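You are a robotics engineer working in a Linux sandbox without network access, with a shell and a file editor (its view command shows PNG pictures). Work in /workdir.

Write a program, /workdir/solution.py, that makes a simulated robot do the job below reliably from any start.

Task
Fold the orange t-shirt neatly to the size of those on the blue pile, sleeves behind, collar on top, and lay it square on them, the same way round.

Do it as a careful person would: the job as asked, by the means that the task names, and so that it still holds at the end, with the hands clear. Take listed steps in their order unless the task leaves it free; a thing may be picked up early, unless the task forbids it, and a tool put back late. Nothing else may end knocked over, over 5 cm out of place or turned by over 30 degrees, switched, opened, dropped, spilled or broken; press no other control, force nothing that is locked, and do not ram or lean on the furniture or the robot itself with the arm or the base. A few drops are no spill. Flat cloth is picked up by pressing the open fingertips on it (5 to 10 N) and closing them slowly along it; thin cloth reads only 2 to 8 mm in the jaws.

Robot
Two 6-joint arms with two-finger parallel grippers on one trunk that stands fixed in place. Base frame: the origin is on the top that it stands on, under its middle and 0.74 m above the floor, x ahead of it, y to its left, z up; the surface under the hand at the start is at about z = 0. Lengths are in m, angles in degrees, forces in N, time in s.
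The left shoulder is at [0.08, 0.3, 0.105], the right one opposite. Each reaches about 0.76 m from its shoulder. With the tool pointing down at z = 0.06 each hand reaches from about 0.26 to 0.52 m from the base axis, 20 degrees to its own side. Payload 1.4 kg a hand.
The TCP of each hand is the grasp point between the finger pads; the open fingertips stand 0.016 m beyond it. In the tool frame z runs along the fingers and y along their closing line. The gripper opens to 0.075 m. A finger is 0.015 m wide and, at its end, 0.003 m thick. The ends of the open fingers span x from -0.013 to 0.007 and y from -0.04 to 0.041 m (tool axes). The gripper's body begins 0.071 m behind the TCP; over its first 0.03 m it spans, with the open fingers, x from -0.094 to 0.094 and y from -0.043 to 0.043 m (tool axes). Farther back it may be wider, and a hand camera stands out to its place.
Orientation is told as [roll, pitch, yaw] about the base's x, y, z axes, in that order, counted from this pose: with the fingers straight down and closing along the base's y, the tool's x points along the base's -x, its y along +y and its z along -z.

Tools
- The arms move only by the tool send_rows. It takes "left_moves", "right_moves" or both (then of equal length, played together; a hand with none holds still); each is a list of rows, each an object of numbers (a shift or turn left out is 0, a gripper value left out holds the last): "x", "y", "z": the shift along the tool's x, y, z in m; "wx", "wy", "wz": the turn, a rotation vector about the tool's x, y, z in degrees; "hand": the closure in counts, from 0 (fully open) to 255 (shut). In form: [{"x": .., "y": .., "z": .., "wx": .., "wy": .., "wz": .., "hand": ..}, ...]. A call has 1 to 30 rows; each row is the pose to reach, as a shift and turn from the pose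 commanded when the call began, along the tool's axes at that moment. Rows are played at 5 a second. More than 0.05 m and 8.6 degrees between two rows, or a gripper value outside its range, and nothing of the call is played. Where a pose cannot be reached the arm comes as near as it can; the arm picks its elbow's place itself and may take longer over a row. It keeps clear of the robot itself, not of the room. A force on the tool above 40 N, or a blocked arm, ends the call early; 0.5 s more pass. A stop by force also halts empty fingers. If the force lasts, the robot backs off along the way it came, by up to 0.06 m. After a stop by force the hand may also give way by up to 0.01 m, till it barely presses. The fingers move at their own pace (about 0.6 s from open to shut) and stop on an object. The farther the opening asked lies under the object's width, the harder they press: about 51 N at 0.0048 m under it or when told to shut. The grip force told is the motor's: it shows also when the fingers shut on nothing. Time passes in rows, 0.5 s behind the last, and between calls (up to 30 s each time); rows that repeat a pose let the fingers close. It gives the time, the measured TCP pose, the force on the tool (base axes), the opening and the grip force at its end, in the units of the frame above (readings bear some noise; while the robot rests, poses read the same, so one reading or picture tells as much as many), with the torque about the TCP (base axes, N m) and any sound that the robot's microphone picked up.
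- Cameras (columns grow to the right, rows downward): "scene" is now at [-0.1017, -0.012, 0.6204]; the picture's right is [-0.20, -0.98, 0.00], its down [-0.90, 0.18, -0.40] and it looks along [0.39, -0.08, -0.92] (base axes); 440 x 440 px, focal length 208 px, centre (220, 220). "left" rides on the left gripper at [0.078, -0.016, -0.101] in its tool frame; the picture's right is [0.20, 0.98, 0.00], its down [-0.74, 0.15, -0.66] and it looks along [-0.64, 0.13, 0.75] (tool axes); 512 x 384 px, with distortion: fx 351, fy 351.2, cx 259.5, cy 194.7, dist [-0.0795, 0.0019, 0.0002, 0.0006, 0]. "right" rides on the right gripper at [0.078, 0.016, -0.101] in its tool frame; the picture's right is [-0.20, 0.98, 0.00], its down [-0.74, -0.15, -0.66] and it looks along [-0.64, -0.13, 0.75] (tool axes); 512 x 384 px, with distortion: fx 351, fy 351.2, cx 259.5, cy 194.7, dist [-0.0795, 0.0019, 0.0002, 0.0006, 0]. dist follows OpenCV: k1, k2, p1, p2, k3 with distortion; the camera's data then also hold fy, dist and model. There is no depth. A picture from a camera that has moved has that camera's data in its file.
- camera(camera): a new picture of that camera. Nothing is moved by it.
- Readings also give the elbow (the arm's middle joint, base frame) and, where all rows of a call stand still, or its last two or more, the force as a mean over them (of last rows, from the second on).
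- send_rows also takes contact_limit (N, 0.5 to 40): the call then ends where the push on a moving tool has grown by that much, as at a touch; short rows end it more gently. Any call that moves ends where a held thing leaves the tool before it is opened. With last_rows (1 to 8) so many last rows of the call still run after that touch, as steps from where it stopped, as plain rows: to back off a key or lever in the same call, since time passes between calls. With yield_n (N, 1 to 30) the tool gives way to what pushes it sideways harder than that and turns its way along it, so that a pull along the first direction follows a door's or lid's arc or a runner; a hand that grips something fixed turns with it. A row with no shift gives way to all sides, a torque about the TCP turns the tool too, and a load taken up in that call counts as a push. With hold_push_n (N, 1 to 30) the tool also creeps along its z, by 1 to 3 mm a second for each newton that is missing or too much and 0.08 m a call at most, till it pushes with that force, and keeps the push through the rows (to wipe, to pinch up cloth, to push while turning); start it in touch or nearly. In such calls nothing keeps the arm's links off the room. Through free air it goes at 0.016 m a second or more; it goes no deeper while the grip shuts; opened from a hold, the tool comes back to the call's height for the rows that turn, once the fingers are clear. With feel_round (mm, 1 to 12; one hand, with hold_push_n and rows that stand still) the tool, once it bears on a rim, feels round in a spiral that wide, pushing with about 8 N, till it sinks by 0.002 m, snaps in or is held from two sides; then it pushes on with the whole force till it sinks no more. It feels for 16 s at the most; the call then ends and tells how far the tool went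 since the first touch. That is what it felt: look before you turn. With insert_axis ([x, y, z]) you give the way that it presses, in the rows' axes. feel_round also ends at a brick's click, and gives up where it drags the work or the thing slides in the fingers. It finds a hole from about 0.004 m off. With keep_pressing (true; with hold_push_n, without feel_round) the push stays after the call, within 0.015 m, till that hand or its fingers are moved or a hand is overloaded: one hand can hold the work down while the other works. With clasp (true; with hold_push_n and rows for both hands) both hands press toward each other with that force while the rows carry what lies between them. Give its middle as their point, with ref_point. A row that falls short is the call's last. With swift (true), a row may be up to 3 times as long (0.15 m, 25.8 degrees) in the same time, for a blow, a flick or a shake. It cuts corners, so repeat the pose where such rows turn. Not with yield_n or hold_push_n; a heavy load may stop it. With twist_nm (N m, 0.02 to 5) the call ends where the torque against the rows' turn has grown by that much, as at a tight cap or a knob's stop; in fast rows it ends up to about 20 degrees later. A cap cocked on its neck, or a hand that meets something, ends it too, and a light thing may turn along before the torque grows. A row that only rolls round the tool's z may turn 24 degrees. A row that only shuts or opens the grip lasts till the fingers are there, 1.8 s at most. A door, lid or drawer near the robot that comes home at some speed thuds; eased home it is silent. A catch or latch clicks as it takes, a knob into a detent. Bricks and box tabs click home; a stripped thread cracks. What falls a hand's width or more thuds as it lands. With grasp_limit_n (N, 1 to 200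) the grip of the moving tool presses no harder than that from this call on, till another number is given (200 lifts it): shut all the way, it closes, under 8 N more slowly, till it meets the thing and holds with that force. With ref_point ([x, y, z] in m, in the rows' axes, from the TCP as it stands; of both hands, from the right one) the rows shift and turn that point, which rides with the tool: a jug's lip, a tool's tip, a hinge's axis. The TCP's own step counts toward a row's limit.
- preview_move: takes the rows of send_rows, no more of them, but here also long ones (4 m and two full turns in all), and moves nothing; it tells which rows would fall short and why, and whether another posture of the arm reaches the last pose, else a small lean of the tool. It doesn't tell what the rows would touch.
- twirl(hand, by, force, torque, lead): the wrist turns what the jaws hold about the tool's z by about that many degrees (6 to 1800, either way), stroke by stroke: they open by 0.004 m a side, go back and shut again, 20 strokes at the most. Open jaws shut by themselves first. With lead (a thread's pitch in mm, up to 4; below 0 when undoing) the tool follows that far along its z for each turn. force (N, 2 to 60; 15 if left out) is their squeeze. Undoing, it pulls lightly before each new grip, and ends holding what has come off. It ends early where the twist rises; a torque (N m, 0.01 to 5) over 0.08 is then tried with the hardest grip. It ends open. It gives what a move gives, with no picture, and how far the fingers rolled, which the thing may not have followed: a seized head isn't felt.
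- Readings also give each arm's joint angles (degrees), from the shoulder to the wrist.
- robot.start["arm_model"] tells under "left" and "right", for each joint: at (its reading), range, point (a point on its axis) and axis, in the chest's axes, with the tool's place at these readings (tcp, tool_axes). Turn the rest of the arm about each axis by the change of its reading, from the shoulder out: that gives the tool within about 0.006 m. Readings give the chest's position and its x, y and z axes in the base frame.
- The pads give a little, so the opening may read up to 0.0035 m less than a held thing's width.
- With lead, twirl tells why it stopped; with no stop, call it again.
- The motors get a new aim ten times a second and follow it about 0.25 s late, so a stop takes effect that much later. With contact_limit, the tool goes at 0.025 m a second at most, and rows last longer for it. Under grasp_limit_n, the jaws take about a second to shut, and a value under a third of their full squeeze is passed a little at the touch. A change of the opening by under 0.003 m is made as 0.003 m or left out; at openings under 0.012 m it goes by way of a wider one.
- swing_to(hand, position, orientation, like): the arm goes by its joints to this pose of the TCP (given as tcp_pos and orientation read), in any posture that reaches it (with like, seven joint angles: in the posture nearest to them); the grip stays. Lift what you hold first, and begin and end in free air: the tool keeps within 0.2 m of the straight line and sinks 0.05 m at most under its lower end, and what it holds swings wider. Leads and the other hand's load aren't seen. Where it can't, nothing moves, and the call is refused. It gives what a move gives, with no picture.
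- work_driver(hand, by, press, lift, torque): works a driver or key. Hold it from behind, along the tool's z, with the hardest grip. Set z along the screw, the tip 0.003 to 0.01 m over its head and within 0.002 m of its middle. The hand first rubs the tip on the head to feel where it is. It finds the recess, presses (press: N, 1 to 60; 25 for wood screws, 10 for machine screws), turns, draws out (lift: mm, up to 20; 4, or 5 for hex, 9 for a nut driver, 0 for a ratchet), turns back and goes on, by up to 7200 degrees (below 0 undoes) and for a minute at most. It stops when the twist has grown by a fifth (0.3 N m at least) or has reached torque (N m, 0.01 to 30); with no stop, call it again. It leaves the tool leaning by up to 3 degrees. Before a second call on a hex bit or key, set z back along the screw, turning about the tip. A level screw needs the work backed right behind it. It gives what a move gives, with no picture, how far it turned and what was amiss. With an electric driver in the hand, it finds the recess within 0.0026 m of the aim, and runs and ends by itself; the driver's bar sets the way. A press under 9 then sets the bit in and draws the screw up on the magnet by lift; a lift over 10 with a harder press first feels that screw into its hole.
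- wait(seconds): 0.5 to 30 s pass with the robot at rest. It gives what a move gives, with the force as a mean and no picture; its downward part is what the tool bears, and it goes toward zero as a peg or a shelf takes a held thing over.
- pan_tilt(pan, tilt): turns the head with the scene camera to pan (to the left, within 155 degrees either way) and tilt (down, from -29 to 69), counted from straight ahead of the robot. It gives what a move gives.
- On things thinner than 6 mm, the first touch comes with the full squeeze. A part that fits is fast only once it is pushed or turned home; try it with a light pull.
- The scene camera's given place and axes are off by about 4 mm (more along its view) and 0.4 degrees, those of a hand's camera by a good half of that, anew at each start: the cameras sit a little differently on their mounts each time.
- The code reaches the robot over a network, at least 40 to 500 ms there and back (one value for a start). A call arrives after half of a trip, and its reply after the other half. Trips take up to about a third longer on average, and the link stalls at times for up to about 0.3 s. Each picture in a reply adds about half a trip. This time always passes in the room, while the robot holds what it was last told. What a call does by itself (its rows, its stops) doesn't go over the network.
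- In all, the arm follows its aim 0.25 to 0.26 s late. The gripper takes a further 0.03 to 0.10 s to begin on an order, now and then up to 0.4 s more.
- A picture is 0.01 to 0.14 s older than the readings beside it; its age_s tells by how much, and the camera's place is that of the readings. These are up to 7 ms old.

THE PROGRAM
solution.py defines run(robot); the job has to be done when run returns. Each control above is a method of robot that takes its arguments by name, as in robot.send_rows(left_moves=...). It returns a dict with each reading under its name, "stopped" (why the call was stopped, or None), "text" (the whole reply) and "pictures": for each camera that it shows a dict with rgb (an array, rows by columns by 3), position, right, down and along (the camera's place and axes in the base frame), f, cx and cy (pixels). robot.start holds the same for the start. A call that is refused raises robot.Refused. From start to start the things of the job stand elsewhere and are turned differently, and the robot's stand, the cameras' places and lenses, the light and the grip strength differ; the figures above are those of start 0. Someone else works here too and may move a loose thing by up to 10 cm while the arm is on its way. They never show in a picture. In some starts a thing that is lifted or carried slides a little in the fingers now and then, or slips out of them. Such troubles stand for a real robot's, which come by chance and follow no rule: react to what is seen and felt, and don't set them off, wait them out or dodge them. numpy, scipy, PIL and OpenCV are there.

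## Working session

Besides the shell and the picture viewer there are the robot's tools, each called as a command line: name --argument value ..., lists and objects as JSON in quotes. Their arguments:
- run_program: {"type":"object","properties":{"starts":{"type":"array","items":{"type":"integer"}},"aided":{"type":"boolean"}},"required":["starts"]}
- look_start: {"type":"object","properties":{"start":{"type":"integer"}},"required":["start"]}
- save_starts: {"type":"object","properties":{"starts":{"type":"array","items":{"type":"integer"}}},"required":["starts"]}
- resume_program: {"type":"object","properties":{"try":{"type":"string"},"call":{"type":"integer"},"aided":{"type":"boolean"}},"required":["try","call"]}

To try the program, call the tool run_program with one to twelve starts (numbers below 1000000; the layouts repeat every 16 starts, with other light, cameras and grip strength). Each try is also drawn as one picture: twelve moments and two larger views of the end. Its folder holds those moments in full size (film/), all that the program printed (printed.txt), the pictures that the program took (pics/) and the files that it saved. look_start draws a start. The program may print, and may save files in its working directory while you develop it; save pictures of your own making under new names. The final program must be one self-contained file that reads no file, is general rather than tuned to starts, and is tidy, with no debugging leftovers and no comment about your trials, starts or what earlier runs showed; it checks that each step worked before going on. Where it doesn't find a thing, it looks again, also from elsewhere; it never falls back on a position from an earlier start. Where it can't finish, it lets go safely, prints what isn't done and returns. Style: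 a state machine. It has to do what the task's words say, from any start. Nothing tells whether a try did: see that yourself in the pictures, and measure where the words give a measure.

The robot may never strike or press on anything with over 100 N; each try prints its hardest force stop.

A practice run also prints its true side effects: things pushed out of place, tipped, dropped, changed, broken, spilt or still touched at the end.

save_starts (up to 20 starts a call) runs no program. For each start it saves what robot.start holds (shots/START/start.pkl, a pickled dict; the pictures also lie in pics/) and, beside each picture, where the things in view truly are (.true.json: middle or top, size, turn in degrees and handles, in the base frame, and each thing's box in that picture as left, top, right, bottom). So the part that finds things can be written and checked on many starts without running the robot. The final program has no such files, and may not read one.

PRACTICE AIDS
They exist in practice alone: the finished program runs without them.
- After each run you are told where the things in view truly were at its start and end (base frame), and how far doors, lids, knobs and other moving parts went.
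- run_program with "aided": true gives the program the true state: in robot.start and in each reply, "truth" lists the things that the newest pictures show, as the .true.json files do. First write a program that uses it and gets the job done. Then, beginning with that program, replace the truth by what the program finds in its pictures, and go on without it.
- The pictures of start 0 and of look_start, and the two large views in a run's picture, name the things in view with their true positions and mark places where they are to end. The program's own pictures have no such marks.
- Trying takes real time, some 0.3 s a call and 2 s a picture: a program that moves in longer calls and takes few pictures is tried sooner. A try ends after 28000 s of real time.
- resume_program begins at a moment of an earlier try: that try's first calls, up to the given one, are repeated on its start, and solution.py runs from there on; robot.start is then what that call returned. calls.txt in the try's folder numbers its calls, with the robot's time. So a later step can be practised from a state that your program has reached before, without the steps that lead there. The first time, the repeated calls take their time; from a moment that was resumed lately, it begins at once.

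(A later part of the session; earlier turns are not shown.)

```bash
cd /workdir; cat src/f_job.py
```

```text
# ---------------------------------------------------------------- the job

HEAD_POSES = ((0, 55), (30, 55), (-30, 55), (0, 38))
CORNER_BITE = 0.028
HEAP_AREA = 0.042
FLAT_SCORE, FOLD_SCORE = 0.97, 0.8          # metres of outline that fit: on a flat shirt, and enough for the first fold
STRIP_SIZE = (0.39, 0.46), (0.158, 0.205)   # lengths and widths that are good enough
PACKET_SIZE = (0.205, 0.252), (0.165, 0.213)
CURLED_LENGTH = 0.215                       # a shorter packet may have its collar curled back
EDGE_MISS, COLLAR_ASIDE = 0.023, 0.03       # at most this far from the pile's edges, and from the packet's middle
MOST_LAYS, MOST_SLIDES, MOST_CARRIES, MOST_ADJUSTMENTS, MOST_TROUBLES = 50, 3, 3, 3, 24


class Take:
    """A way to take the shirt up: the state that does it, the grips, and where the shirt is then laid."""

    def __init__(self, state, grips, lay, patch, hold=None, trusts=None):
        self.state, self.grips, self.lay, self.patch, self.hold, self.trusts = state, grips, lay, patch, hold, trusts
        self.spots = [grip.spot for grip in grips.values()]

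    def feasible(self, hands):
        line = self.spots[0] - self.spots[-1]
        turn = self.lay.slant - heading(-left_of(line)) if line.any() else 0.0
        try:
            choose_frames(hands, self.grips, self.lay.ends(np.linalg.norm(line)), turn)
        except Trouble:
            return False
        return True

    def repeats(self, missed):
        return any(len(old) == len(self.spots) and np.abs(np.subtract(old, self.spots)).max() < 0.02 for old in missed)


def kind_of(hold):
    return "top" if hold in TOP_HOLDS else "hem" if hold in HEM_HOLDS else hold


class Job:
    """The state machine: each state is a method that does one step and returns the next state."""

    def __init__(self, robot):
        self.robot, self.table = robot, Table()
        self.hands = Hands(robot, self.table)
        self.head = self.planner = self.picture = self.shirt = self.take = self.packet = self.way = None
        self.floor = 0.0                    # the height of what the shirt lies on
        self.down = None                    # the way from collar to hem, where the last step tells it
        self.missed = []                    # spots at which the cloth, as it lies now, could not be pinched
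        self.ends = []                      # where the hands last let go, and how surely each held a corner
        self.fold_error = 0.0               # how much too far out the first fold has come to lie at the shoulder
        self.holds_used, self.troubled = [], []
        self.lays = self.slides = self.carries = 0
        self.resume = self.assess

    # ---- looking

    def look(self):
        """A top view of the shirt with the hands out of the way; the head turns till shirt and pile are both seen."""
        park(self.hands)
        for head in HEAD_POSES:
            if head != self.head:
                self.robot.pan_tilt(pan=head[0], tilt=head[1])
                self.head = head
            self.take_picture()
            cloth = MAP_XY[orange_patch(top_view(self.picture, self.table.pile_top))]
            if self.table.pile is not None and len(cloth) * CELL ** 2 > 0.005:
                if self.planner is None or np.linalg.norm(self.table.pile.centre - self.planner.pile.centre) > 0.02:
                    self.planner, pile = Planner(self.hands), self.table.pile
                    self.robot.note("pile", pile.centre.round(3), np.degrees(heading(pile.axis)).round(), pile.length, pile.width, self.table.far, self.table.edge, self.table.room)  # DBG
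                self.floor = self.table.floor(cloth.mean(0))
                return top_view(self.picture, self.floor + CLOTH_TOP)
        raise Trouble("the shirt or the pile is not to be seen")

    def take_picture(self):
        self.picture, table = self.hands.picture("scene"), self.table
        if table.pile is None:
            measure_table(table, self.picture)
            table.pile = find_pile(self.picture, table.pile_top)
        else:
            table.pile = track_pile(self.picture, table.pile, table.pile_top)

    def goal(self):
        """The packet's place on the pile; its axis points away from the collar."""
        return self.packet.moved(self.table.pile.centre, -self.table.pile.axis)

    # ---- getting the shirt flat

    def assess(self):
        """Chooses the best thing to do with the shirt as it lies, of those that the arms can do."""
        view = self.look()
        self.shirt = Shirt(view, self.table, self.down)
        if self.shirt.score < 0.55 and self.down is not None:
            self.shirt, self.down = Shirt(view, self.table), None
        shirt = self.shirt  # DBG
        self.robot.note("FIT %.2f up %d exp %d" % (shirt.score, shirt.face_up, self.down is not None), [float(round(shirt.shows(uv, 0.05), 2)) for uv in HANDLES], "hem %.2f" % shirt.shows([0, SHIRT_LENGTH], 0.15, 0.022))  # DBG
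        self.lays, self.slides, self.carries = self.lays + 1, 0, 0
        if self.lays > MOST_LAYS:
            return self.give_up
        handles, doubts = self.open_handles()
        for self.take in itertools.chain(self.takes_to_fold(handles, doubts), self.takes_to_turn(handles, doubts), self.takes_to_spread()):
            if not self.take.repeats(self.missed) and self.take.feasible(self.hands):
                save_top(self.robot, view, "%s%s_%.2f%s" % (self.take.state.__name__[:4], "" if self.take.hold is None else "%d%d" % self.take.hold, shirt.score, "U" if shirt.face_up else "D"), self.take.spots, [shirt.point(SHIRT_OUTLINE)] if shirt.score > 0.55 else [])  # DBG
                return self.take.state
        self.missed = []
        raise Trouble("no hand can get at the shirt")

    def open_handles(self):
        """Grips for the shoulders, hem corners and sleeves, and how much it tells against each that it doesn't lie open."""
        shirt, corners, handles, doubts = self.shirt, corners_of(self.shirt.patch), {}, {}
        hem_open = shirt.shows([0, SHIRT_LENGTH], 0.15, within=0.022 if shirt.score < FOLD_SCORE else 0.036)
        for k, uv in enumerate(HANDLES):
            if not corners or shirt.score < (0.55 if self.down is not None else 0.6 if k in HEMS else 0.66):
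                continue
            if k in SHOULDERS:
                spots = shirt.point(uv + np.outer(np.arange(0, 0.05, 0.005), [0, 1]))
                covered = (sample(shirt.depth, spots) > 0.012) & (self.table.inside(spots) > 0.01)
                grip = Grip(spots[covered.argmax()], shirt.down)
                doubt = 6 * (0.8 - shirt.shows(uv, 0.045)) if covered.any() else BARRED
            else:
                grips = [Grip(tip + CORNER_BITE * inward, inward) for tip, inward, _ in corners]
                astray = [np.linalg.norm(grip.spot - shirt.point(uv)) for grip in grips]
                grip = grips[np.argmin(astray)]
                doubt = max(100 * (min(astray) - 0.04), 8 * (0.5 - hem_open)) if k in HEMS else 100 * (min(astray) - 0.06)
            if doubt <= np.clip(15 * (shirt.score - 0.68), 0, 3.5):
                handles[k], doubts[k] = grip, max(doubt, 0)
        return handles, doubts

    def takes_to_fold(self, handles, doubts):
        shirt, planner = self.shirt, self.planner
        shoulder, sleeve = np.array([FOLD_HOLD[0] - [self.fold_error, 0], SLEEVE_HOLD]) * [planner.first_side, 1]
        hem = HEMS[planner.first_side > 0]
        leniency = 0.02 * self.lays
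        self.robot.note("fold? hem", doubts.get(hem), "shoulder %.2f sleeve %.2f" % (shirt.shows(shoulder, 0.06), shirt.shows(sleeve, 0.08, within=0.025)))  # DBG
        if (shirt.face_up and shirt.score > FOLD_SCORE and doubts.get(hem, BARRED) <= leniency
                and min(shirt.shows(shoulder, 0.06), shirt.shows(sleeve, 0.08, within=0.025)) > 0.75 - leniency):
            grips = planner.by_hand([Grip(shirt.point(shoulder), shirt.across, opening=0.04, slack=15, border=False), handles[hem]])
            if planner.pair_cost(*(grip.spot for grip in grips)) < 3 + 5 * leniency:
                yield Take(self.fold_first_side, dict(zip(SIDES, grips)), planner.fold_lay, shirt.patch)

    def takes_to_turn(self, handles, doubts):
        """Two of the handles, those first that lead to the first fold soonest and haven't just been tried."""
        costs = {}
        for hold, to_go in self.planner.to_go.items():
            if set(hold) <= set(handles):
                costs[hold] = to_go + self.planner.pair_cost(*(handles[k].spot for k in hold)) + sum(doubts[k] for k in hold)
                costs[hold] += 14 * max(0, FLAT_SCORE - self.shirt.score) * (hold in SIDE_HOLDS)
                repeats = [kind_of(used) == kind_of(hold) for used in self.holds_used[-2:]]
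                costs[hold] += 0.8 * self.holds_used[-8:].count(hold) + 3 * any(repeats[-1:]) + BARRED * (sum(repeats) == 2)
        self.robot.note("holds", {k: float(c.round(1)) for k, c in costs.items() if c < BARRED}, "doubts", {k: round(float(c), 1) for k, c in doubts.items()})  # DBG
        for hold in sorted(costs, key=costs.get):
            if costs[hold] < BARRED:
                yield Take(self.turn_over, {side: handles[k] for side, k in zip(SIDES, hold)}, self.planner.best_lay[hold],
                           self.shirt.patch, hold=hold)

    def takes_to_spread(self):
        """Two points far apart that are likely corners of the shirt, or else one that a hand can get."""
        heaped = self.shirt.patch.sum() * CELL ** 2 < HEAP_AREA
        patch = orange_patch(top_view(self.picture, self.floor + HEAP_TOP)) if heaped else self.shirt.patch
        tips, inwards, sharpness = map(np.array, zip(*corners_of(patch)))
        bite, opening, rise = (0.035, 0.065, 0.002) if heaped else (CORNER_BITE, 0.048, 0.0)
        grips = [Grip(spot, inward, opening, floor=self.table.floor(spot) + rise) for spot, inward in zip(tips + bite * inwards, inwards)]
        hung = distance_to_segment(tips, self.ends[0][0], self.ends[-1][0] + 1e-6) if self.ends else np.ones(len(tips))
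        trusts, fresh = 0.3 * sharpness + 0.7 * hung / hung.max(), np.ones(len(tips), bool)
        for end, trust in self.ends:
            held = np.linalg.norm(tips - end, axis=1) < 0.06
            trusts[held], fresh[held] = trust * (0.8 + 0.2 * sharpness[held]), False
        merits = {}
        for i, j in itertools.permutations(range(len(grips)), 2):
            span = np.linalg.norm(grips[i].spot - grips[j].spot)
            if span > 0.12 and (fresh[i] or fresh[j]):
                merits[("left", i), ("right", j)] = (trusts[i] + trusts[j] + min(span, 0.45)
                                                     - 0.5 * self.planner.pair_cost(grips[i].spot, grips[j].spot))
        for side, k in itertools.product(SIDES, range(len(grips))):
            merits[(side, k),] = trusts[k] - 2 - 0.3 * sample(self.planner.pinching[side], grips[k].spot)
        for picks in sorted(merits, key=merits.get, reverse=True):
            yield Take(self.spread, {side: grips[k] for side, k in picks}, self.planner.usual_lay, None if heaped else patch,
                       trusts=[trusts[k] for _, k in picks])

    def pick_up(self):
        self.missed.append(self.take.spots)
        pinch(self.hands, self.take.grips, self.take.patch)
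        self.ends, self.missed, self.down = [], [], None
        return Held(self.hands, tuple(self.take.grips))

    def spread(self):
        """Hangs the cloth up by two of its corners and lays it out."""
        held = self.pick_up()
        held.hang(self.take.lay, 0.43, 0.04)
        wide, depth = held.span > 0.455, loose_depth(held.span)
        lay, held.span = self.planner.loose_lay(held.span)
        held.lay_down(lay, depth)
        let_go(self.hands, held.sides)
        self.ends = [(lay.ends(held.span)[side], trust * (0.95 if wide else 0.55)) for side, trust in zip(held.sides, self.take.trusts)]
        self.holds_used.append(None)
        return self.assess

    def turn_over(self):
        """Hangs the shirt up by two of its handles and lays it down flat."""
        lay, points = self.take.lay, HANDLES[list(self.take.hold)]
        held = self.pick_up()
        self.holds_used.append(self.take.hold)
        held.hang(lay, hanging_depth(points), 0.015)
        held.lay_down(lay, hanging_depth(points))
        let_go(self.hands, SIDES)
        self.ends, self.down = [(end, 0.6) for end in lay.ends(held.span).values()], lay.way(points, [0, 1])
        return self.assess

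    # ---- folding

    def fold_first_side(self):
        """Hangs the shirt up by the first fold's line and lays it face down, that side on its back."""
        lay, hold = self.take.lay, self.planner.fold_hold
        held = self.pick_up()
        self.holds_used = []
        held.hang(lay, hanging_depth(hold), 0.008)
        held.lay_down(lay, hanging_depth(hold))
        self.down, hem_hand = lay.way(hold, [0, 1]), other(self.planner.collar_hand)
        fold_over(self.hands, lay.way(hold, [-self.planner.first_side, 0]), {hem_hand: HEM_HOLD[0] - STRIP_WIDTH / 2 - 0.004})
        let_go(self.hands, SIDES)
        return self.fold_second_side

    def fold_second_side(self):
        """Takes the far sleeve and hem corner and turns that side over."""
        view, planner = self.look(), self.planner
        shirt, mirror = Shirt(view, self.table, self.down, face_up=False), [planner.first_side, 1]
        u, v = (shirt.own(outline_of(shirt.patch)) * mirror).T
        on_edge, ends = (u > 0.04) & (v > 0.06) & (v < 0.39), np.array([0.05, 0.41])
        edge = np.polyval(np.polyfit(v[on_edge], u[on_edge], 1), ends) if on_edge.sum() > 50 else 0 * ends
        line = shirt.point(np.c_[edge - edge.mean() / 2 - 0.75 * STRIP_WIDTH, ends] * mirror)
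        sleeve, hem = np.argmax(-u - (v > 0.22)), np.argmax(v - u)
        spots = shirt.point(np.array([[u[sleeve] + 0.028, v[sleeve]], [u[hem] + 0.02, v[hem] - 0.014]]) * mirror)
        self.robot.note("FOLD1 fit %.2f" % shirt.score, "edge", edge.round(3), "sleeve %.3f %.3f hem %.3f %.3f" % (u[sleeve], v[sleeve], u[hem], v[hem]))  # DBG
        save_top(self.robot, view, "second_%.2f" % shirt.score, spots, [shirt.point(SHIRT_OUTLINE), line])  # DBG
        errors = edge - FOLD_EDGE
        if (shirt.score < 0.72 or not -0.18 < u[hem] < -0.13 or v[hem] < 0.39
                or shirt.shows(SLEEVE_HOLD * [-planner.first_side, 1], 0.07, within=0.015) < 0.75):
            return self.assess
        if (np.abs(errors) > [0.02, 0.03]).any():
            self.fold_error = np.clip(self.fold_error + 0.5 * errors[0], -0.012, 0.012)
            return self.assess
        self.down, inward, across = shirt.down, planner.first_side * shirt.across, left_of(unit(line[1] - line[0]))
        grips = {side: Grip(spot, inward, opening=0.04, slack=45) for side, spot in zip(SIDES, planner.by_hand(spots))}
        choose_frames(self.hands, grips, {side: grip.spot + STRIP_WIDTH * inward for side, grip in grips.items()})
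        reach = {side: abs((grip.spot - line[0]) @ across) for side, grip in grips.items()}
        pinch(self.hands, grips, shirt.patch)
        fold_over(self.hands, inward, reach)
        let_go(self.hands, SIDES)
        return self.fold_across

    def fold_across(self):
        """Takes the strip's shoulders and carries them back to its hem, which brings the collar on top."""
        view = self.look()
        strip = Folded(self.picture, [0.008], -self.down)
        self.robot.note("STRIP", strip.centre.round(3), np.degrees(heading(strip.axis)).round(), "%.3f x %.3f fill %.2f over %.3f" % (strip.length, strip.width, strip.fill, strip.overhang))  # DBG
        save_top(self.robot, view, "strip", [], [strip.corners()[[0, 1, 2, 3, 0]]])  # DBG
        if not strip.neat(*STRIP_SIZE):
            return self.assess
        self.down = -strip.axis
        grips, ends, rolls, frames = choose_crossing(self.hands, self.planner, strip)
        spots = np.array([grips[side].spot for side in SIDES])
        goals = sight_goals(self.hands, trial_paths(ends[:, 1], frames, self.down), strip.patch)
        pinch(self.hands, grips, strip.patch)
        errors = np.stack([[grips[side].spot for side in SIDES] - spots, goals - ends[:, 1]], 1)
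        ways = (cross_paths(grips, ends + shifts + nearer * strip.axis, rolls, frames)
                for shifts in (errors, errors * [[0], [1]], errors - errors.mean(0), 0) for nearer in (0, 0.02, 0.04))
        self.hands.follow(self.hands.first_open(ways), step=0.035)
        let_go(self.hands, SIDES, gap=0.035)
        return self.smooth

    def smooth(self):
        """Strokes the upper half toward the collar, which may have curled back."""
        view = self.look()
        packet = find_packet(self.picture, 0.0, -self.down)
        self.robot.note("CROSSED %.3f x %.3f fill %.2f over %.3f" % (packet.length, packet.width, packet.fill, packet.overhang))  # DBG
        save_top(self.robot, view, "crossed", [], [packet.corners()[[0, 1, 2, 3, 0]]])  # DBG
        if packet.length > CURLED_LENGTH:
            return self.inspect
        start, end = (packet.point(packet.length / 2 - way, 0) for way in (0.125, 0.255))
        side = min(SIDES, key=lambda side: sample(self.planner.reach[side], np.array([start, end])).sum())
        grip = Grip(start, left_of(packet.axis), opening=0.055, slack=10, border=False)
        choose_frames(self.hands, {side: grip}, {side: end})
        stroke(self.hands, side, grip, end, 0.0, 0.008)
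        return self.inspect

    # ---- laying it on the pile

    def inspect(self):
        """Measures the packet where it lies: the job is done, or it has to be moved, or folded anew."""
        view = self.look()
        self.packet = packet = find_packet(self.picture, self.floor, -self.down)
        self.down, pile = -packet.axis, self.table.pile
        miss = np.abs(pile.own(packet.corners()) - pile.own(pile.corners()[[2, 3, 0, 1]])).max()
        self.robot.note("PACKET %.3f x %.3f fill %.2f over %.3f" % (packet.length, packet.width, packet.fill, packet.overhang), "print", print_shows(view, orange_patch(view)), "miss %.3f" % miss, "off", self.goal().own(packet.centre).round(3), "turn %.0f" % np.degrees(nearest_turn(heading(packet.axis) - heading(-pile.axis), 0)))  # DBG
        save_top(self.robot, top_view(self.picture, self.floor + 0.014), "packet", [], [packet.corners()[[0, 1, 2, 3, 0]], pile.corners()[[0, 1, 2, 3, 0]]])  # DBG
        self.robot.note("COLLAR %.3f" % collar_aside(view, packet))  # DBG
        if packet.neat(*PACKET_SIZE) and print_shows(view, orange_patch(view)) and collar_aside(view, packet) < COLLAR_ASIDE:
            if miss < EDGE_MISS:
                return self.finish
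            if not self.floor and self.carries < MOST_CARRIES:
                self.way = choose_carry(self.hands, self.planner, packet, self.goal(), self.slides < MOST_SLIDES)
                return self.carry if isinstance(self.way, Carry) else self.slide
        self.down = None
        return self.assess

    def slide(self):
        """Slides the packet over the table to where both hands can take it up well."""
        slide, self.slides = self.way, self.slides + 1
        stroke(self.hands, slide.side, slide.grip, slide.place.centre, slide.turn, -0.008)
        self.down = -slide.place.axis
        return self.inspect

    def carry(self):
        """Carries the packet onto the pile, and sets it right there, as the scene camera sees it, before it lets go."""
        carry = self.way
        pinch(self.hands, carry.grips, self.packet.patch, PACKET_LEVELS)
        self.carries, self.down = self.carries + 1, -carry.goal.axis
        carry.bring()
        for _ in range(MOST_ADJUSTMENTS):
            picture = self.hands.picture("scene")
            seen = seen_on_pile(picture, arm_pixels(picture, self.hands), carry.goal, self.table.pile_top)
            self.robot.note("SEEN", carry.goal.own(seen.centre).round(3), "%.0f" % np.degrees(nearest_turn(heading(seen.axis) - heading(carry.goal.axis), 0))); true_pose(self.robot)  # DBG
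            if np.abs(seen.corners() - carry.goal.corners()).max() < 0.012 or not carry.adjust(seen):
                break
        let_go(self.hands, SIDES, gap=0.035)
        return self.inspect

    # ---- endings and troubles

    def finish(self):
        print("The shirt is folded and lies square on the pile.")

    def after_trouble(self, state):
        """The state to go to when this one has failed; the later steps are tried again if the cloth still allows it."""
        self.troubled.append((state, self.lays))
        if state == self.give_up:
            return None
        if state != self.recover:
            again = {self.fold_second_side: state, self.fold_across: state, self.smooth: state, self.slide: self.inspect,
                     self.carry: self.inspect, self.inspect: self.inspect}
            self.resume = again.get(state, self.assess) if self.troubled.count(self.troubled[-1]) < 3 else self.assess
        return self.recover if len(self.troubled) < MOST_TROUBLES else self.give_up

    def recover(self):
        self.put_down()
        return self.resume

    def give_up(self):
        print("Not done: the shirt does not lie neatly folded on the pile.")
        self.put_down()
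        park(self.hands)

    def put_down(self):
        """Lays down what the hands hold and opens them."""
        hands = self.hands
        holding = tuple(side for side in SIDES if hands.holds(side))
        height = max((hands.tip(side)[2] for side in holding), default=0)
        try:
            if height > 0.2:
                park(hands, [side for side in SIDES if side not in holding])
                held = Held(hands, holding)
                lay, held.span = self.planner.loose_lay(held.span)
                held.lay_down(lay, np.clip(height - HANG_CLEAR, 0.3, 0.42))
            elif holding:
                spots = {side: hands.tip(side)[:2] for side in holding}
                hands.follow({side: [(at(spot, self.table.floor(spot) + 0.025), None, None)] for side, spot in spots.items()})
        finally:
            hands.follow({side: [(hands.tip(side) + [0, 0, 0.003], None, FULL_OPENING)] * 3 for side in SIDES})


def run(robot):
    robot = Spy(robot)  # DBG
    job = Job(robot)
    state = job.assess
    while state is not None:
        robot.note("STATE", state.__name__)  # DBG
        if robot.clock > TIME_CAP and state == job.assess: print("CAP"); break  # DBG
        try:
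            state = state()
        except (Trouble, robot.r.Refused) as trouble:
            robot.note("TROUBLE", trouble)  # DBG
            print(f"{state.__name__}: {trouble}")
            state = job.after_trouble(state)
        except Exception:  # DBG
            robot.note("EXC", traceback.format_exc()); print("EXC"); break  # DBG
```

```bash
cd /workdir; cat src/b_see.py src/c_things.py
```

```text
# ---------------------------------------------------------------- seeing

CELL = 0.002                                # the top view's grid
MAP_X, MAP_Y = 0.8, 0.6                     # its far and left borders
MAP_SHAPE = (420, 600)
FINGER_HULL = np.array([[x, y, z] for z, xs, ys in ((0.0, (-0.004, 0.004), (-0.001, 0.004)),
                                                    (-0.075, (-0.02, 0.02), (-0.001, 0.026)))
                        for x in xs for y in ys])


def to_cell(xy):
    """Column and row of the top view."""
    xy = np.asarray(xy, float)
    return np.stack([MAP_Y - xy[..., 1], MAP_X - xy[..., 0]], -1) / CELL


def from_cell(cell):
    cell = np.asarray(cell, float)
    return np.stack([MAP_X - cell[..., 1] * CELL, MAP_Y - cell[..., 0] * CELL], -1)


MAP_XY = from_cell(np.stack(np.meshgrid(np.arange(MAP_SHAPE[1]), np.arange(MAP_SHAPE[0])), -1))


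def project(picture, points):
    ray = points - picture["position"]
    depth = np.maximum(ray @ picture["along"], 1e-3)
    x, y = ray @ picture["right"] / depth, ray @ picture["down"] / depth
    if "dist" in picture:
        r2 = np.minimum(x * x + y * y, 2.0)
        bulge = 1 + picture["dist"][0] * r2 + picture["dist"][1] * r2 * r2
        x, y = x * bulge, y * bulge
    return np.stack([picture["cx"] + picture["f"] * x, picture["cy"] + picture.get("fy", picture["f"]) * y], -1)


def top_view(picture, height):
    """The picture as a map of the level plane at that height."""
    pixels = project(picture, np.dstack([MAP_XY, np.full(MAP_SHAPE, height)])) - 0.5
    return cv2.remap(np.ascontiguousarray(picture["rgb"]), pixels.astype(np.float32), None, cv2.INTER_CUBIC)


def disc(radius):
    return cv2.getStructuringElement(cv2.MORPH_ELLIPSE, (2 * radius + 1, 2 * radius + 1))


def largest_patch(mask):
    count, labels, stats, _ = cv2.connectedComponentsWithStats(mask.astype(np.uint8))
    if count < 2:
        return np.zeros(mask.shape, bool)
    return labels == 1 + stats[1:, cv2.CC_STAT_AREA].argmax()


def is_orange(view):
    r, g, b = np.moveaxis(view.astype(np.float32), -1, 0)
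    return (r - b > 0.42 * r) & (r - g > 0.27 * r) & (r > 35)


def is_blue(view):
    r, g, b = np.moveaxis(view.astype(np.float32), -1, 0)
    return (b - r > 0.4 * b) & (b > 50)


def orange_patch(view):
    closed = cv2.morphologyEx(is_orange(view).astype(np.uint8), cv2.MORPH_CLOSE, disc(2))
    return ndimage.binary_fill_holes(largest_patch(closed))


def blue_patch(view):
    opened = cv2.morphologyEx(is_blue(view).astype(np.uint8), cv2.MORPH_OPEN, disc(2))
    return ndimage.binary_fill_holes(largest_patch(opened))


def finger_pixels(picture, tip, frame, opening):
    """Where the hand's own fingers cover its picture."""
    covered = np.zeros(picture["rgb"].shape[:2], np.uint8)
    for sign in (-1, 1):
        corners = FINGER_HULL * [1, sign, 1] + [0, sign * opening / 2, 0]
        outline = cv2.convexHull(project(picture, tip + corners @ frame.T).astype(np.int32))
        cv2.fillConvexPoly(covered, outline, 1)
    return cv2.dilate(covered, disc(5)) > 0


def arm_pixels(picture, hands):
    """Where the arms, whose links are pale, cover the scene camera's picture."""
    covered = np.zeros(picture["rgb"].shape[:2], np.uint8)
    for side in SIDES:
        wrist, elbow = arm_balls(side, *hands.measured(side))[10:12]
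        for ball in np.vstack([np.linspace(at(ARM_BASE[side], SHOULDER[1]), elbow, 15), np.linspace(elbow, wrist, 15)]):
            radius = 0.05 * picture["f"] / ((ball - picture["position"]) @ picture["along"])
            cv2.circle(covered, project(picture, ball).astype(int).tolist(), int(radius), 255, -1)
    return covered


def seen_shift(picture, hidden, patch, levels, spot):
    """How far from its place in the patch a hand's camera sees the outline round this spot, and how well it fits."""
    signs = np.where(is_orange(picture["rgb"]), 1.0, -1.0) * ~hidden
    seen = np.min([top_view({**picture, "rgb": signs.astype(np.float32)}, level) for level in levels], 0)
    seen *= np.exp(-((MAP_XY - spot) ** 2).sum(-1) / (2 * 0.04 ** 2))
    search, reach = 16, 45
    centre = tuple(np.round(to_cell(spot)).astype(float))
    window = cv2.getRectSubPix(seen, (2 * reach + 1,) * 2, centre)
    outline = cv2.getRectSubPix(np.where(patch, 1, -1).astype(np.float32), (2 * (reach + search) + 1,) * 2, centre)
    cells = np.stack(np.meshgrid(*[np.arange(-search, search + 1)] * 2), -1)
    score = cv2.matchTemplate(outline, window, cv2.TM_CCORR) - 0.35 * (cells ** 2).sum(-1)
    return CELL * cells.reshape(-1, 2)[score.argmax()][::-1], score.max() / (np.abs(window).sum() + 1e-6)


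def sample(grid, xy):
    cell = np.round(to_cell(xy)).astype(int)
    return grid[cell[..., 1].clip(0, MAP_SHAPE[0] - 1), cell[..., 0].clip(0, MAP_SHAPE[1] - 1)]


def is_dark(view):
    """Dark as the grippers are, and the floor."""
    near = (np.abs(MAP_XY - [0.27, 0]) < [0.17, 0.35]).all(-1)
    return view.max(-1) < 0.5 * np.percentile(view[near, 1], 70)


def matched(body, spots, signs, evidence, reach, turn, reluctance):
    """The body, shifted and turned so that its spots (in its own axes) agree best with a map of evidence."""
    evidence, best = cv2.GaussianBlur(evidence.astype(np.float32), (0, 0), 1.5), np.zeros(3)
    for scale, steps in ((1, 21), (0.2, 15)):
        shifts, turns = np.linspace(-1, 1, steps) * reach * scale, np.linspace(-1, 1, 9) * turn * scale
        changes = best + np.stack(np.meshgrid(shifts, shifts, turns), -1).reshape(-1, 3)
        axes = direction(heading(body.axis) + changes[:, 2:])
        places = body.centre + changes[:, None, :2] + spots[:, :1] * axes + spots[:, 1:] * left_of(axes)
        scores = (sample(evidence, places) * signs).mean(-1) - reluctance * np.linalg.norm(changes * [1, 1, 0.08], axis=1)
        best = changes[scores.argmax()]
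    return body.moved(body.centre + best[:2], direction(heading(body.axis) + best[2]))


def signed_distance(mask):
    """Distance to the mask's border in m, positive inside."""
    inside = cv2.distanceTransform(mask.astype(np.uint8), cv2.DIST_L2, 5)
    outside = cv2.distanceTransform((~mask).astype(np.uint8), cv2.DIST_L2, 5)
    return (inside - outside + np.where(mask, -0.5, 0.5)) * CELL


# ---------------------------------------------------------------- the things on the table

# Half the outline of a t-shirt lying flat: u to the wearer's left, v from the neck's tips toward the hem.
HALF_SHIRT = np.array([[0.0, 0.012], [0.035, 0.009], [0.055, 0.0], [0.075, 0.015], [0.135, 0.041], [0.19, 0.07],
                       [0.25, 0.108], [0.196, 0.18], [0.16, 0.168], [0.16, 0.425]])
SHIRT_OUTLINE = np.vstack([HALF_SHIRT, HALF_SHIRT[:0:-1] * [-1, 1]])
SHIRT_LENGTH, SHIRT_MIDDLE, CHEST = 0.425, np.array([0.0, 0.2]), np.array([0.0, 0.14])
COLLAR_RADIUS = 0.047
CLOTH_TOP = 0.006
PACKET_LEVELS = np.array([0.008, 0.022])    # the folded shirt's edges lie between these heights; the collar at the lower one
NECK_TIPS = 0.008                           # they stand out of the rectangle that fits the rest
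HELD_SHORTER = 0.012                        # the closed end springs out by this much when it is let go
CARRIED_WIDER = 0.015                       # and the flaps give by about this much on the way
PILE_SIZE = np.array([0.229, 0.189])
PILE_RIM = np.array([0.037, 0.024])         # the neck and the rounded edges make up this much of that size


def points_along(polygon, gap):
    ring = np.vstack([polygon, polygon[:1]])
    way = np.r_[0, np.cumsum(np.linalg.norm(np.diff(ring, axis=0), axis=1))]
    return resampled(ring, way, np.arange(0, way[-1], gap))


def filled(polygon):
    return cv2.fillPoly(np.zeros(MAP_SHAPE, np.uint8), [np.round(8 * to_cell(polygon)).astype(np.int32)], 1, shift=3) > 0


def outline_of(patch):
    contours = cv2.findContours(patch.astype(np.uint8), cv2.RETR_EXTERNAL, cv2.CHAIN_APPROX_NONE)[0]
    return from_cell(max(contours, key=len)[:, 0])


SHIRT_RIM = points_along(SHIRT_OUTLINE, 0.008)


def measure_table(table, picture):
    """Finds how far the robot's own top goes, and whether floor shows beside it, so that no wall stands there."""
    view = cv2.blur(top_view(picture, 0.0), (3, 3))
    bare = ~cv2.dilate((is_orange(view) | is_blue(view)).astype(np.uint8), disc(5)).astype(bool)
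    x, y = MAP_XY[:, 0, 0], MAP_XY[0, :, 1]
    middle = np.abs(y) < 0.25
    colour = np.log(view + 1.0)
    colour -= np.median(colour[bare & middle & ((x > 0.12) & (x < 0.4))[:, None]], axis=0)
    bright = colour[..., 1] > -0.6
    alike = bright & (np.abs(colour[..., 0] - colour[..., 2]) < 0.075)
    ahead = (alike | ~bare)[:, middle].mean(1) > 0.3
    table.far = x[~ahead & (x > 0.3)].min(initial=0.7)
    rows = (x > 0.15) & (x < table.far)
    aside = (alike | ~bare)[rows].mean(0) > 0.4
    for side, sign in SIGN.items():
        table.edge[side] = np.abs(y[~aside & (sign * y > 0.25)]).min(initial=0.5)
        floor = ~bright[x > 0.17][:, np.abs(sign * y - table.edge[side] - 0.05) < 0.03].any(1)
        table.room[side] = table.edge[side] + (0.11 if floor.mean() > 0.12 else -0.01)


def enclosing_oblong(points, toward):
    """The tightest rectangle round most of the points, its axis the nearest to toward."""
    axes = direction(heading(np.asarray(toward)) + np.radians(np.arange(-45, 45, 0.5)))
    spans = [np.percentile(points @ way.T, [1.5, 98.5], axis=0) for way in (axes, left_of(axes))]
    best = ndimage.gaussian_filter1d(np.ptp(spans[0], axis=0) * np.ptp(spans[1], axis=0), 3, mode="wrap").argmin()
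    (along, across), axis = (span[:, best] for span in spans), axes[best]
    return Oblong(along.mean() * axis + across.mean() * left_of(axis), axis, np.ptp(along) / 0.97, np.ptp(across) / 0.97)


def find_pile(picture, top):
    """The blue pile, its axis pointing to the collar; None where it isn't seen."""
    view = top_view(picture, top)
    footprint = blue_patch(view) & blue_patch(top_view(picture, top / 3))
    if footprint.sum() * CELL ** 2 < 0.02:
        return None
    pile = enclosing_oblong(MAP_XY[footprint][::3], [1, 0])
    if pile.width > pile.length:
        pile = Oblong(pile.centre, left_of(pile.axis), pile.width, pile.length)
    shade = np.log(view[..., 2] + 1.0)
    seams = np.maximum(cv2.GaussianBlur(shade, (0, 0), 3) - cv2.GaussianBlur(shade, (0, 0), 1), 0) ** 2
    along, across = np.moveaxis(pile.own(MAP_XY), -1, 0)
    inner = (signed_distance(footprint) > 0.016) & (np.abs(across) < 0.055)
    marks = [seams[inner & (np.abs(sign * along - 0.27 * pile.length) < 0.025)].mean() for sign in (1, -1)]
    axis = pile.axis * np.sign(marks[0] - marks[1])
    return Oblong(pile.centre + 0.004 * axis, axis, *PILE_SIZE)


def track_pile(picture, pile, top):
    """The pile where the blue that shows now puts it; cloth or a hand may hide any part of it."""
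    view = top_view(picture, top)
    blue = is_blue(view) & is_blue(top_view(picture, top / 3))
    bare = ~(is_blue(view) | is_orange(view) | is_dark(view))
    spots = np.stack(np.meshgrid(*[np.linspace(-0.475, 0.475, 20)] * 2), -1).reshape(-1, 2)
    spots = spots * (PILE_SIZE - PILE_RIM) - [0.004, 0]
    return matched(pile, spots, 1, blue - 0.5 * bare, 0.12, np.radians(32), 1.5)


def corners_of(patch):
    """The patch's protruding corners: where each is, the way into the cloth, and how sharp it is (0 to 1)."""
    outline, weights = outline_of(patch), disc(18) / disc(18).sum()
    cover = cv2.filter2D(patch.astype(np.float32), -1, weights)
    centres = cv2.filter2D(MAP_XY * patch[..., None], -1, weights)
    share = ndimage.gaussian_filter1d(sample(cover, outline), 2, mode="wrap")
    tips = (share == ndimage.minimum_filter1d(share, 41, mode="wrap")) & (share < 0.47)
    return [(tip, unit(sample(centres, tip) / sample(cover, tip) - tip), np.clip((0.47 - part) / 0.2, 0, 1))
            for tip, part in zip(outline[tips], share[tips])]


def print_shows(view, patch, where=True):
    """Whether the pale print on the shirt's chest is to be seen."""
    red, blue = view[..., 0] + 1.0, view[..., 2]
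    whole = cv2.morphologyEx(patch.astype(np.uint8), cv2.MORPH_CLOSE, disc(6)) > 0
    pale = (1 - blue / red < 0.6 * np.median((1 - blue / red)[patch])) & (red > 0.9 * np.median(red[patch]))
    return (pale & where & (signed_distance(whole) > 0.005)).sum() * CELL ** 2 > 0.0002


class Shirt:
    """The flat shirt's outline laid over the cloth in a top view, so that as much of their borders agree as can."""

    def __init__(self, view, table, expected=None, face_up=None):
        self.patch, self.table = orange_patch(view), table
        self.depth = signed_distance(self.patch)
        fits = [self._refined(*guess) for guess in self._guesses(expected)]
        self.score, self.neck, self.down = max(fits, key=lambda fit: fit[0])
        self.across = left_of(self.down)
        self.score /= max(0.87, 1 - self.overhangs(SHIRT_RIM).mean())
        chest = (np.abs(self.own(MAP_XY) - CHEST) < 0.075).all(-1) & (table.inside(MAP_XY) > 0.01)
        self.face_up = print_shows(view, self.patch, chest) if face_up is None else face_up
        self.across *= 1 if self.face_up else -1

    def point(self, uv):
        return self.neck + np.asarray(uv) @ [self.across, self.down]

    def own(self, xy):
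        return (xy - self.neck) @ np.c_[self.across, self.down]

    def shows(self, uv, radius, within=0.011):
        """The share of the outline round this point that is seen as the cloth's border, or can't be seen."""
        near = SHIRT_RIM[np.linalg.norm(SHIRT_RIM - uv, axis=1) < radius]
        return ((np.abs(sample(self.depth, self.point(near))) < within) | self.overhangs(near)).mean()

    def overhangs(self, uv):
        return (self.table.inside(self.point(uv)) < 0) & (sample(self.depth, self.point(uv)) < -0.008)

    def _guesses(self, expected):
        coarse, half = 3 * CELL, 52
        cloth = cv2.resize(self.patch.astype(np.float32), None, fx=1 / 3, fy=1 / 3, interpolation=cv2.INTER_AREA)
        cloth = np.pad(cloth, half)
        offsets = -coarse * np.stack(np.meshgrid(*[np.arange(-half, half + 1)] * 2, indexing="ij"), -1)
        found = []
        angles = np.radians(np.arange(0, 360, 4)) if expected is None else heading(expected) + np.radians(np.arange(-15, 16, 3))
        for down in direction(angles):
            weights = shirt_weights(offsets @ np.c_[left_of(down), down] + SHIRT_MIDDLE)
            _, score, _, cell = cv2.minMaxLoc(cv2.matchTemplate(cloth, weights.astype(np.float32), cv2.TM_CCORR))
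            found.append((score, from_cell(3 * np.array(cell) + 1) - SHIRT_MIDDLE[1] * down, heading(down)))
        scores = np.array([guess[0] for guess in found])
        peaks = np.flatnonzero(scores == ndimage.maximum_filter1d(scores, 7, mode="wrap"))
        return [found[k][1:] for k in peaks[np.argsort(-scores[peaks])[:3]]]

    def _refined(self, neck, angle):
        cloth = MAP_XY[::2, ::2][self.patch[::2, ::2]]

        def misfit(change):
            down = direction(angle + 5 * change[2])
            return -shirt_weights((cloth - neck - change[:2]) @ np.c_[left_of(down), down]).sum() * (2 * CELL) ** 2

        best = optimize.minimize(misfit, np.zeros(3), method="Nelder-Mead", options={
            "initial_simplex": 0.005 * np.vstack([np.zeros(3), np.eye(3)]), "xatol": 3e-4, "fatol": 1e-3})
        return -best.fun, neck + best.x[:2], direction(angle + 5 * best.x[2])


def weights_by_depth(depth, blur=0.009):
    """Cloth counts just inside the outline and against outside it: summed up, the metres of border that agree."""
    return depth / blur ** 2 * np.exp(-0.5 * (depth / blur) ** 2) - 40 * np.clip(-depth / 0.02 - 0.5, 0, 1)


SHIRT_WEIGHTS = weights_by_depth(signed_distance(filled(SHIRT_OUTLINE + [0.4, -0.2])))


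def shirt_weights(uv):
    cells = to_cell(uv + [0.4, -0.2])
    return ndimage.map_coordinates(SHIRT_WEIGHTS, [cells[..., 1], cells[..., 0]], order=1, mode="nearest")


def orange_between(picture, levels):
    """What shows as the shirt at all of these heights, without its blur into the dark."""
    views = [top_view(picture, level) for level in levels]
    patch = np.logical_and.reduce([orange_patch(view) for view in views])
    red = np.min([view[..., 0] for view in views], 0)
    return ndimage.binary_fill_holes(largest_patch(patch & (red > 0.5 * red[patch].sum() / (patch.sum() + 1))))


class Folded(Oblong):
    """The folded shirt as the scene camera sees it, its axis the nearest to toward."""

    def __init__(self, picture, levels, toward):
        self.patch = orange_between(picture, levels)
        if self.patch.sum() * CELL ** 2 < 0.005:
            raise Trouble("the shirt is not to be seen")
        box = enclosing_oblong(MAP_XY[self.patch][::3], toward)
        super().__init__(box.centre, box.axis, box.length, box.width)
        self.fill = self.patch.sum() * CELL ** 2 / (self.length * self.width)
        self.overhang = self.distance(outline_of(self.patch)).max()

    def neat(self, lengths, widths):
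        return (lengths[0] < self.length < lengths[1] and widths[0] < self.width < widths[1]
                and self.fill > 0.92 and self.overhang < 0.018)


def edge_levels(packet):
    """Maps of the least and the greatest height of the packet's edges."""
    thick = np.clip((packet.own(MAP_XY)[..., 0] + packet.length / 2 - 0.025) / 0.025, 0, 1)
    return PACKET_LEVELS[0] + thick * (PACKET_LEVELS - PACKET_LEVELS[0])[:, None, None]


def find_packet(picture, floor, toward):
    """The shirt after its last fold; the axis points to the closed end."""
    packet = Folded(picture, floor + edge_levels(Folded(picture, floor + PACKET_LEVELS, toward)), toward)
    packet.centre, packet.length = packet.point(-NECK_TIPS / 2, 0), packet.length + NECK_TIPS
    return packet


def collar_aside(view, packet):
    """How far the collar's seam lies beside the packet's middle line."""
    shade = np.log(view[..., 0] + 1.0)
    seams = (cv2.GaussianBlur(shade, (0, 0), 3) - cv2.GaussianBlur(shade, (0, 0), 1)).clip(-0.03, 0.05)
    seams *= signed_distance(orange_patch(view)) > 0.005
    arc = COLLAR_RADIUS * direction(np.radians(np.arange(-70, 71, 5)))
    collar = matched(packet.moved(packet.point(0.02 - packet.length / 2, 0), packet.axis), arc, 1, seams, 0.04, 0.2, 0.3)
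    return abs(packet.own(collar.centre)[1])


def seen_on_pile(picture, hidden, goal, top):
    """Where the packet lies that should be at this goal, as far as the arms let its edges be seen."""
    levels = top + edge_levels(goal)
    view, arms = top_view(picture, levels.mean(0)), top_view({**picture, "rgb": hidden}, levels.mean(0))
    covered = (is_dark(view) | (arms > 0)) & (view[..., 0] > 0.6 * view[..., 2])
    evidence = np.where(np.logical_and(*(is_orange(top_view(picture, level)) for level in levels)), 1, covered - 1)
    body = Oblong(((NECK_TIPS - HELD_SHORTER) / 2, 0), (1, 0), goal.length - NECK_TIPS - HELD_SHORTER, goal.width + CARRIED_WIDER)
    spots = np.stack(np.meshgrid(*[np.arange(-0.14, 0.141, 0.005)] * 2), -1).reshape(-1, 2)
    spots = spots[np.abs(body.distance(spots)) < 0.02]
    return matched(goal, spots, -np.clip(body.distance(spots) / 0.005, -1, 1), evidence, 0.045, 0.3, 3)
```

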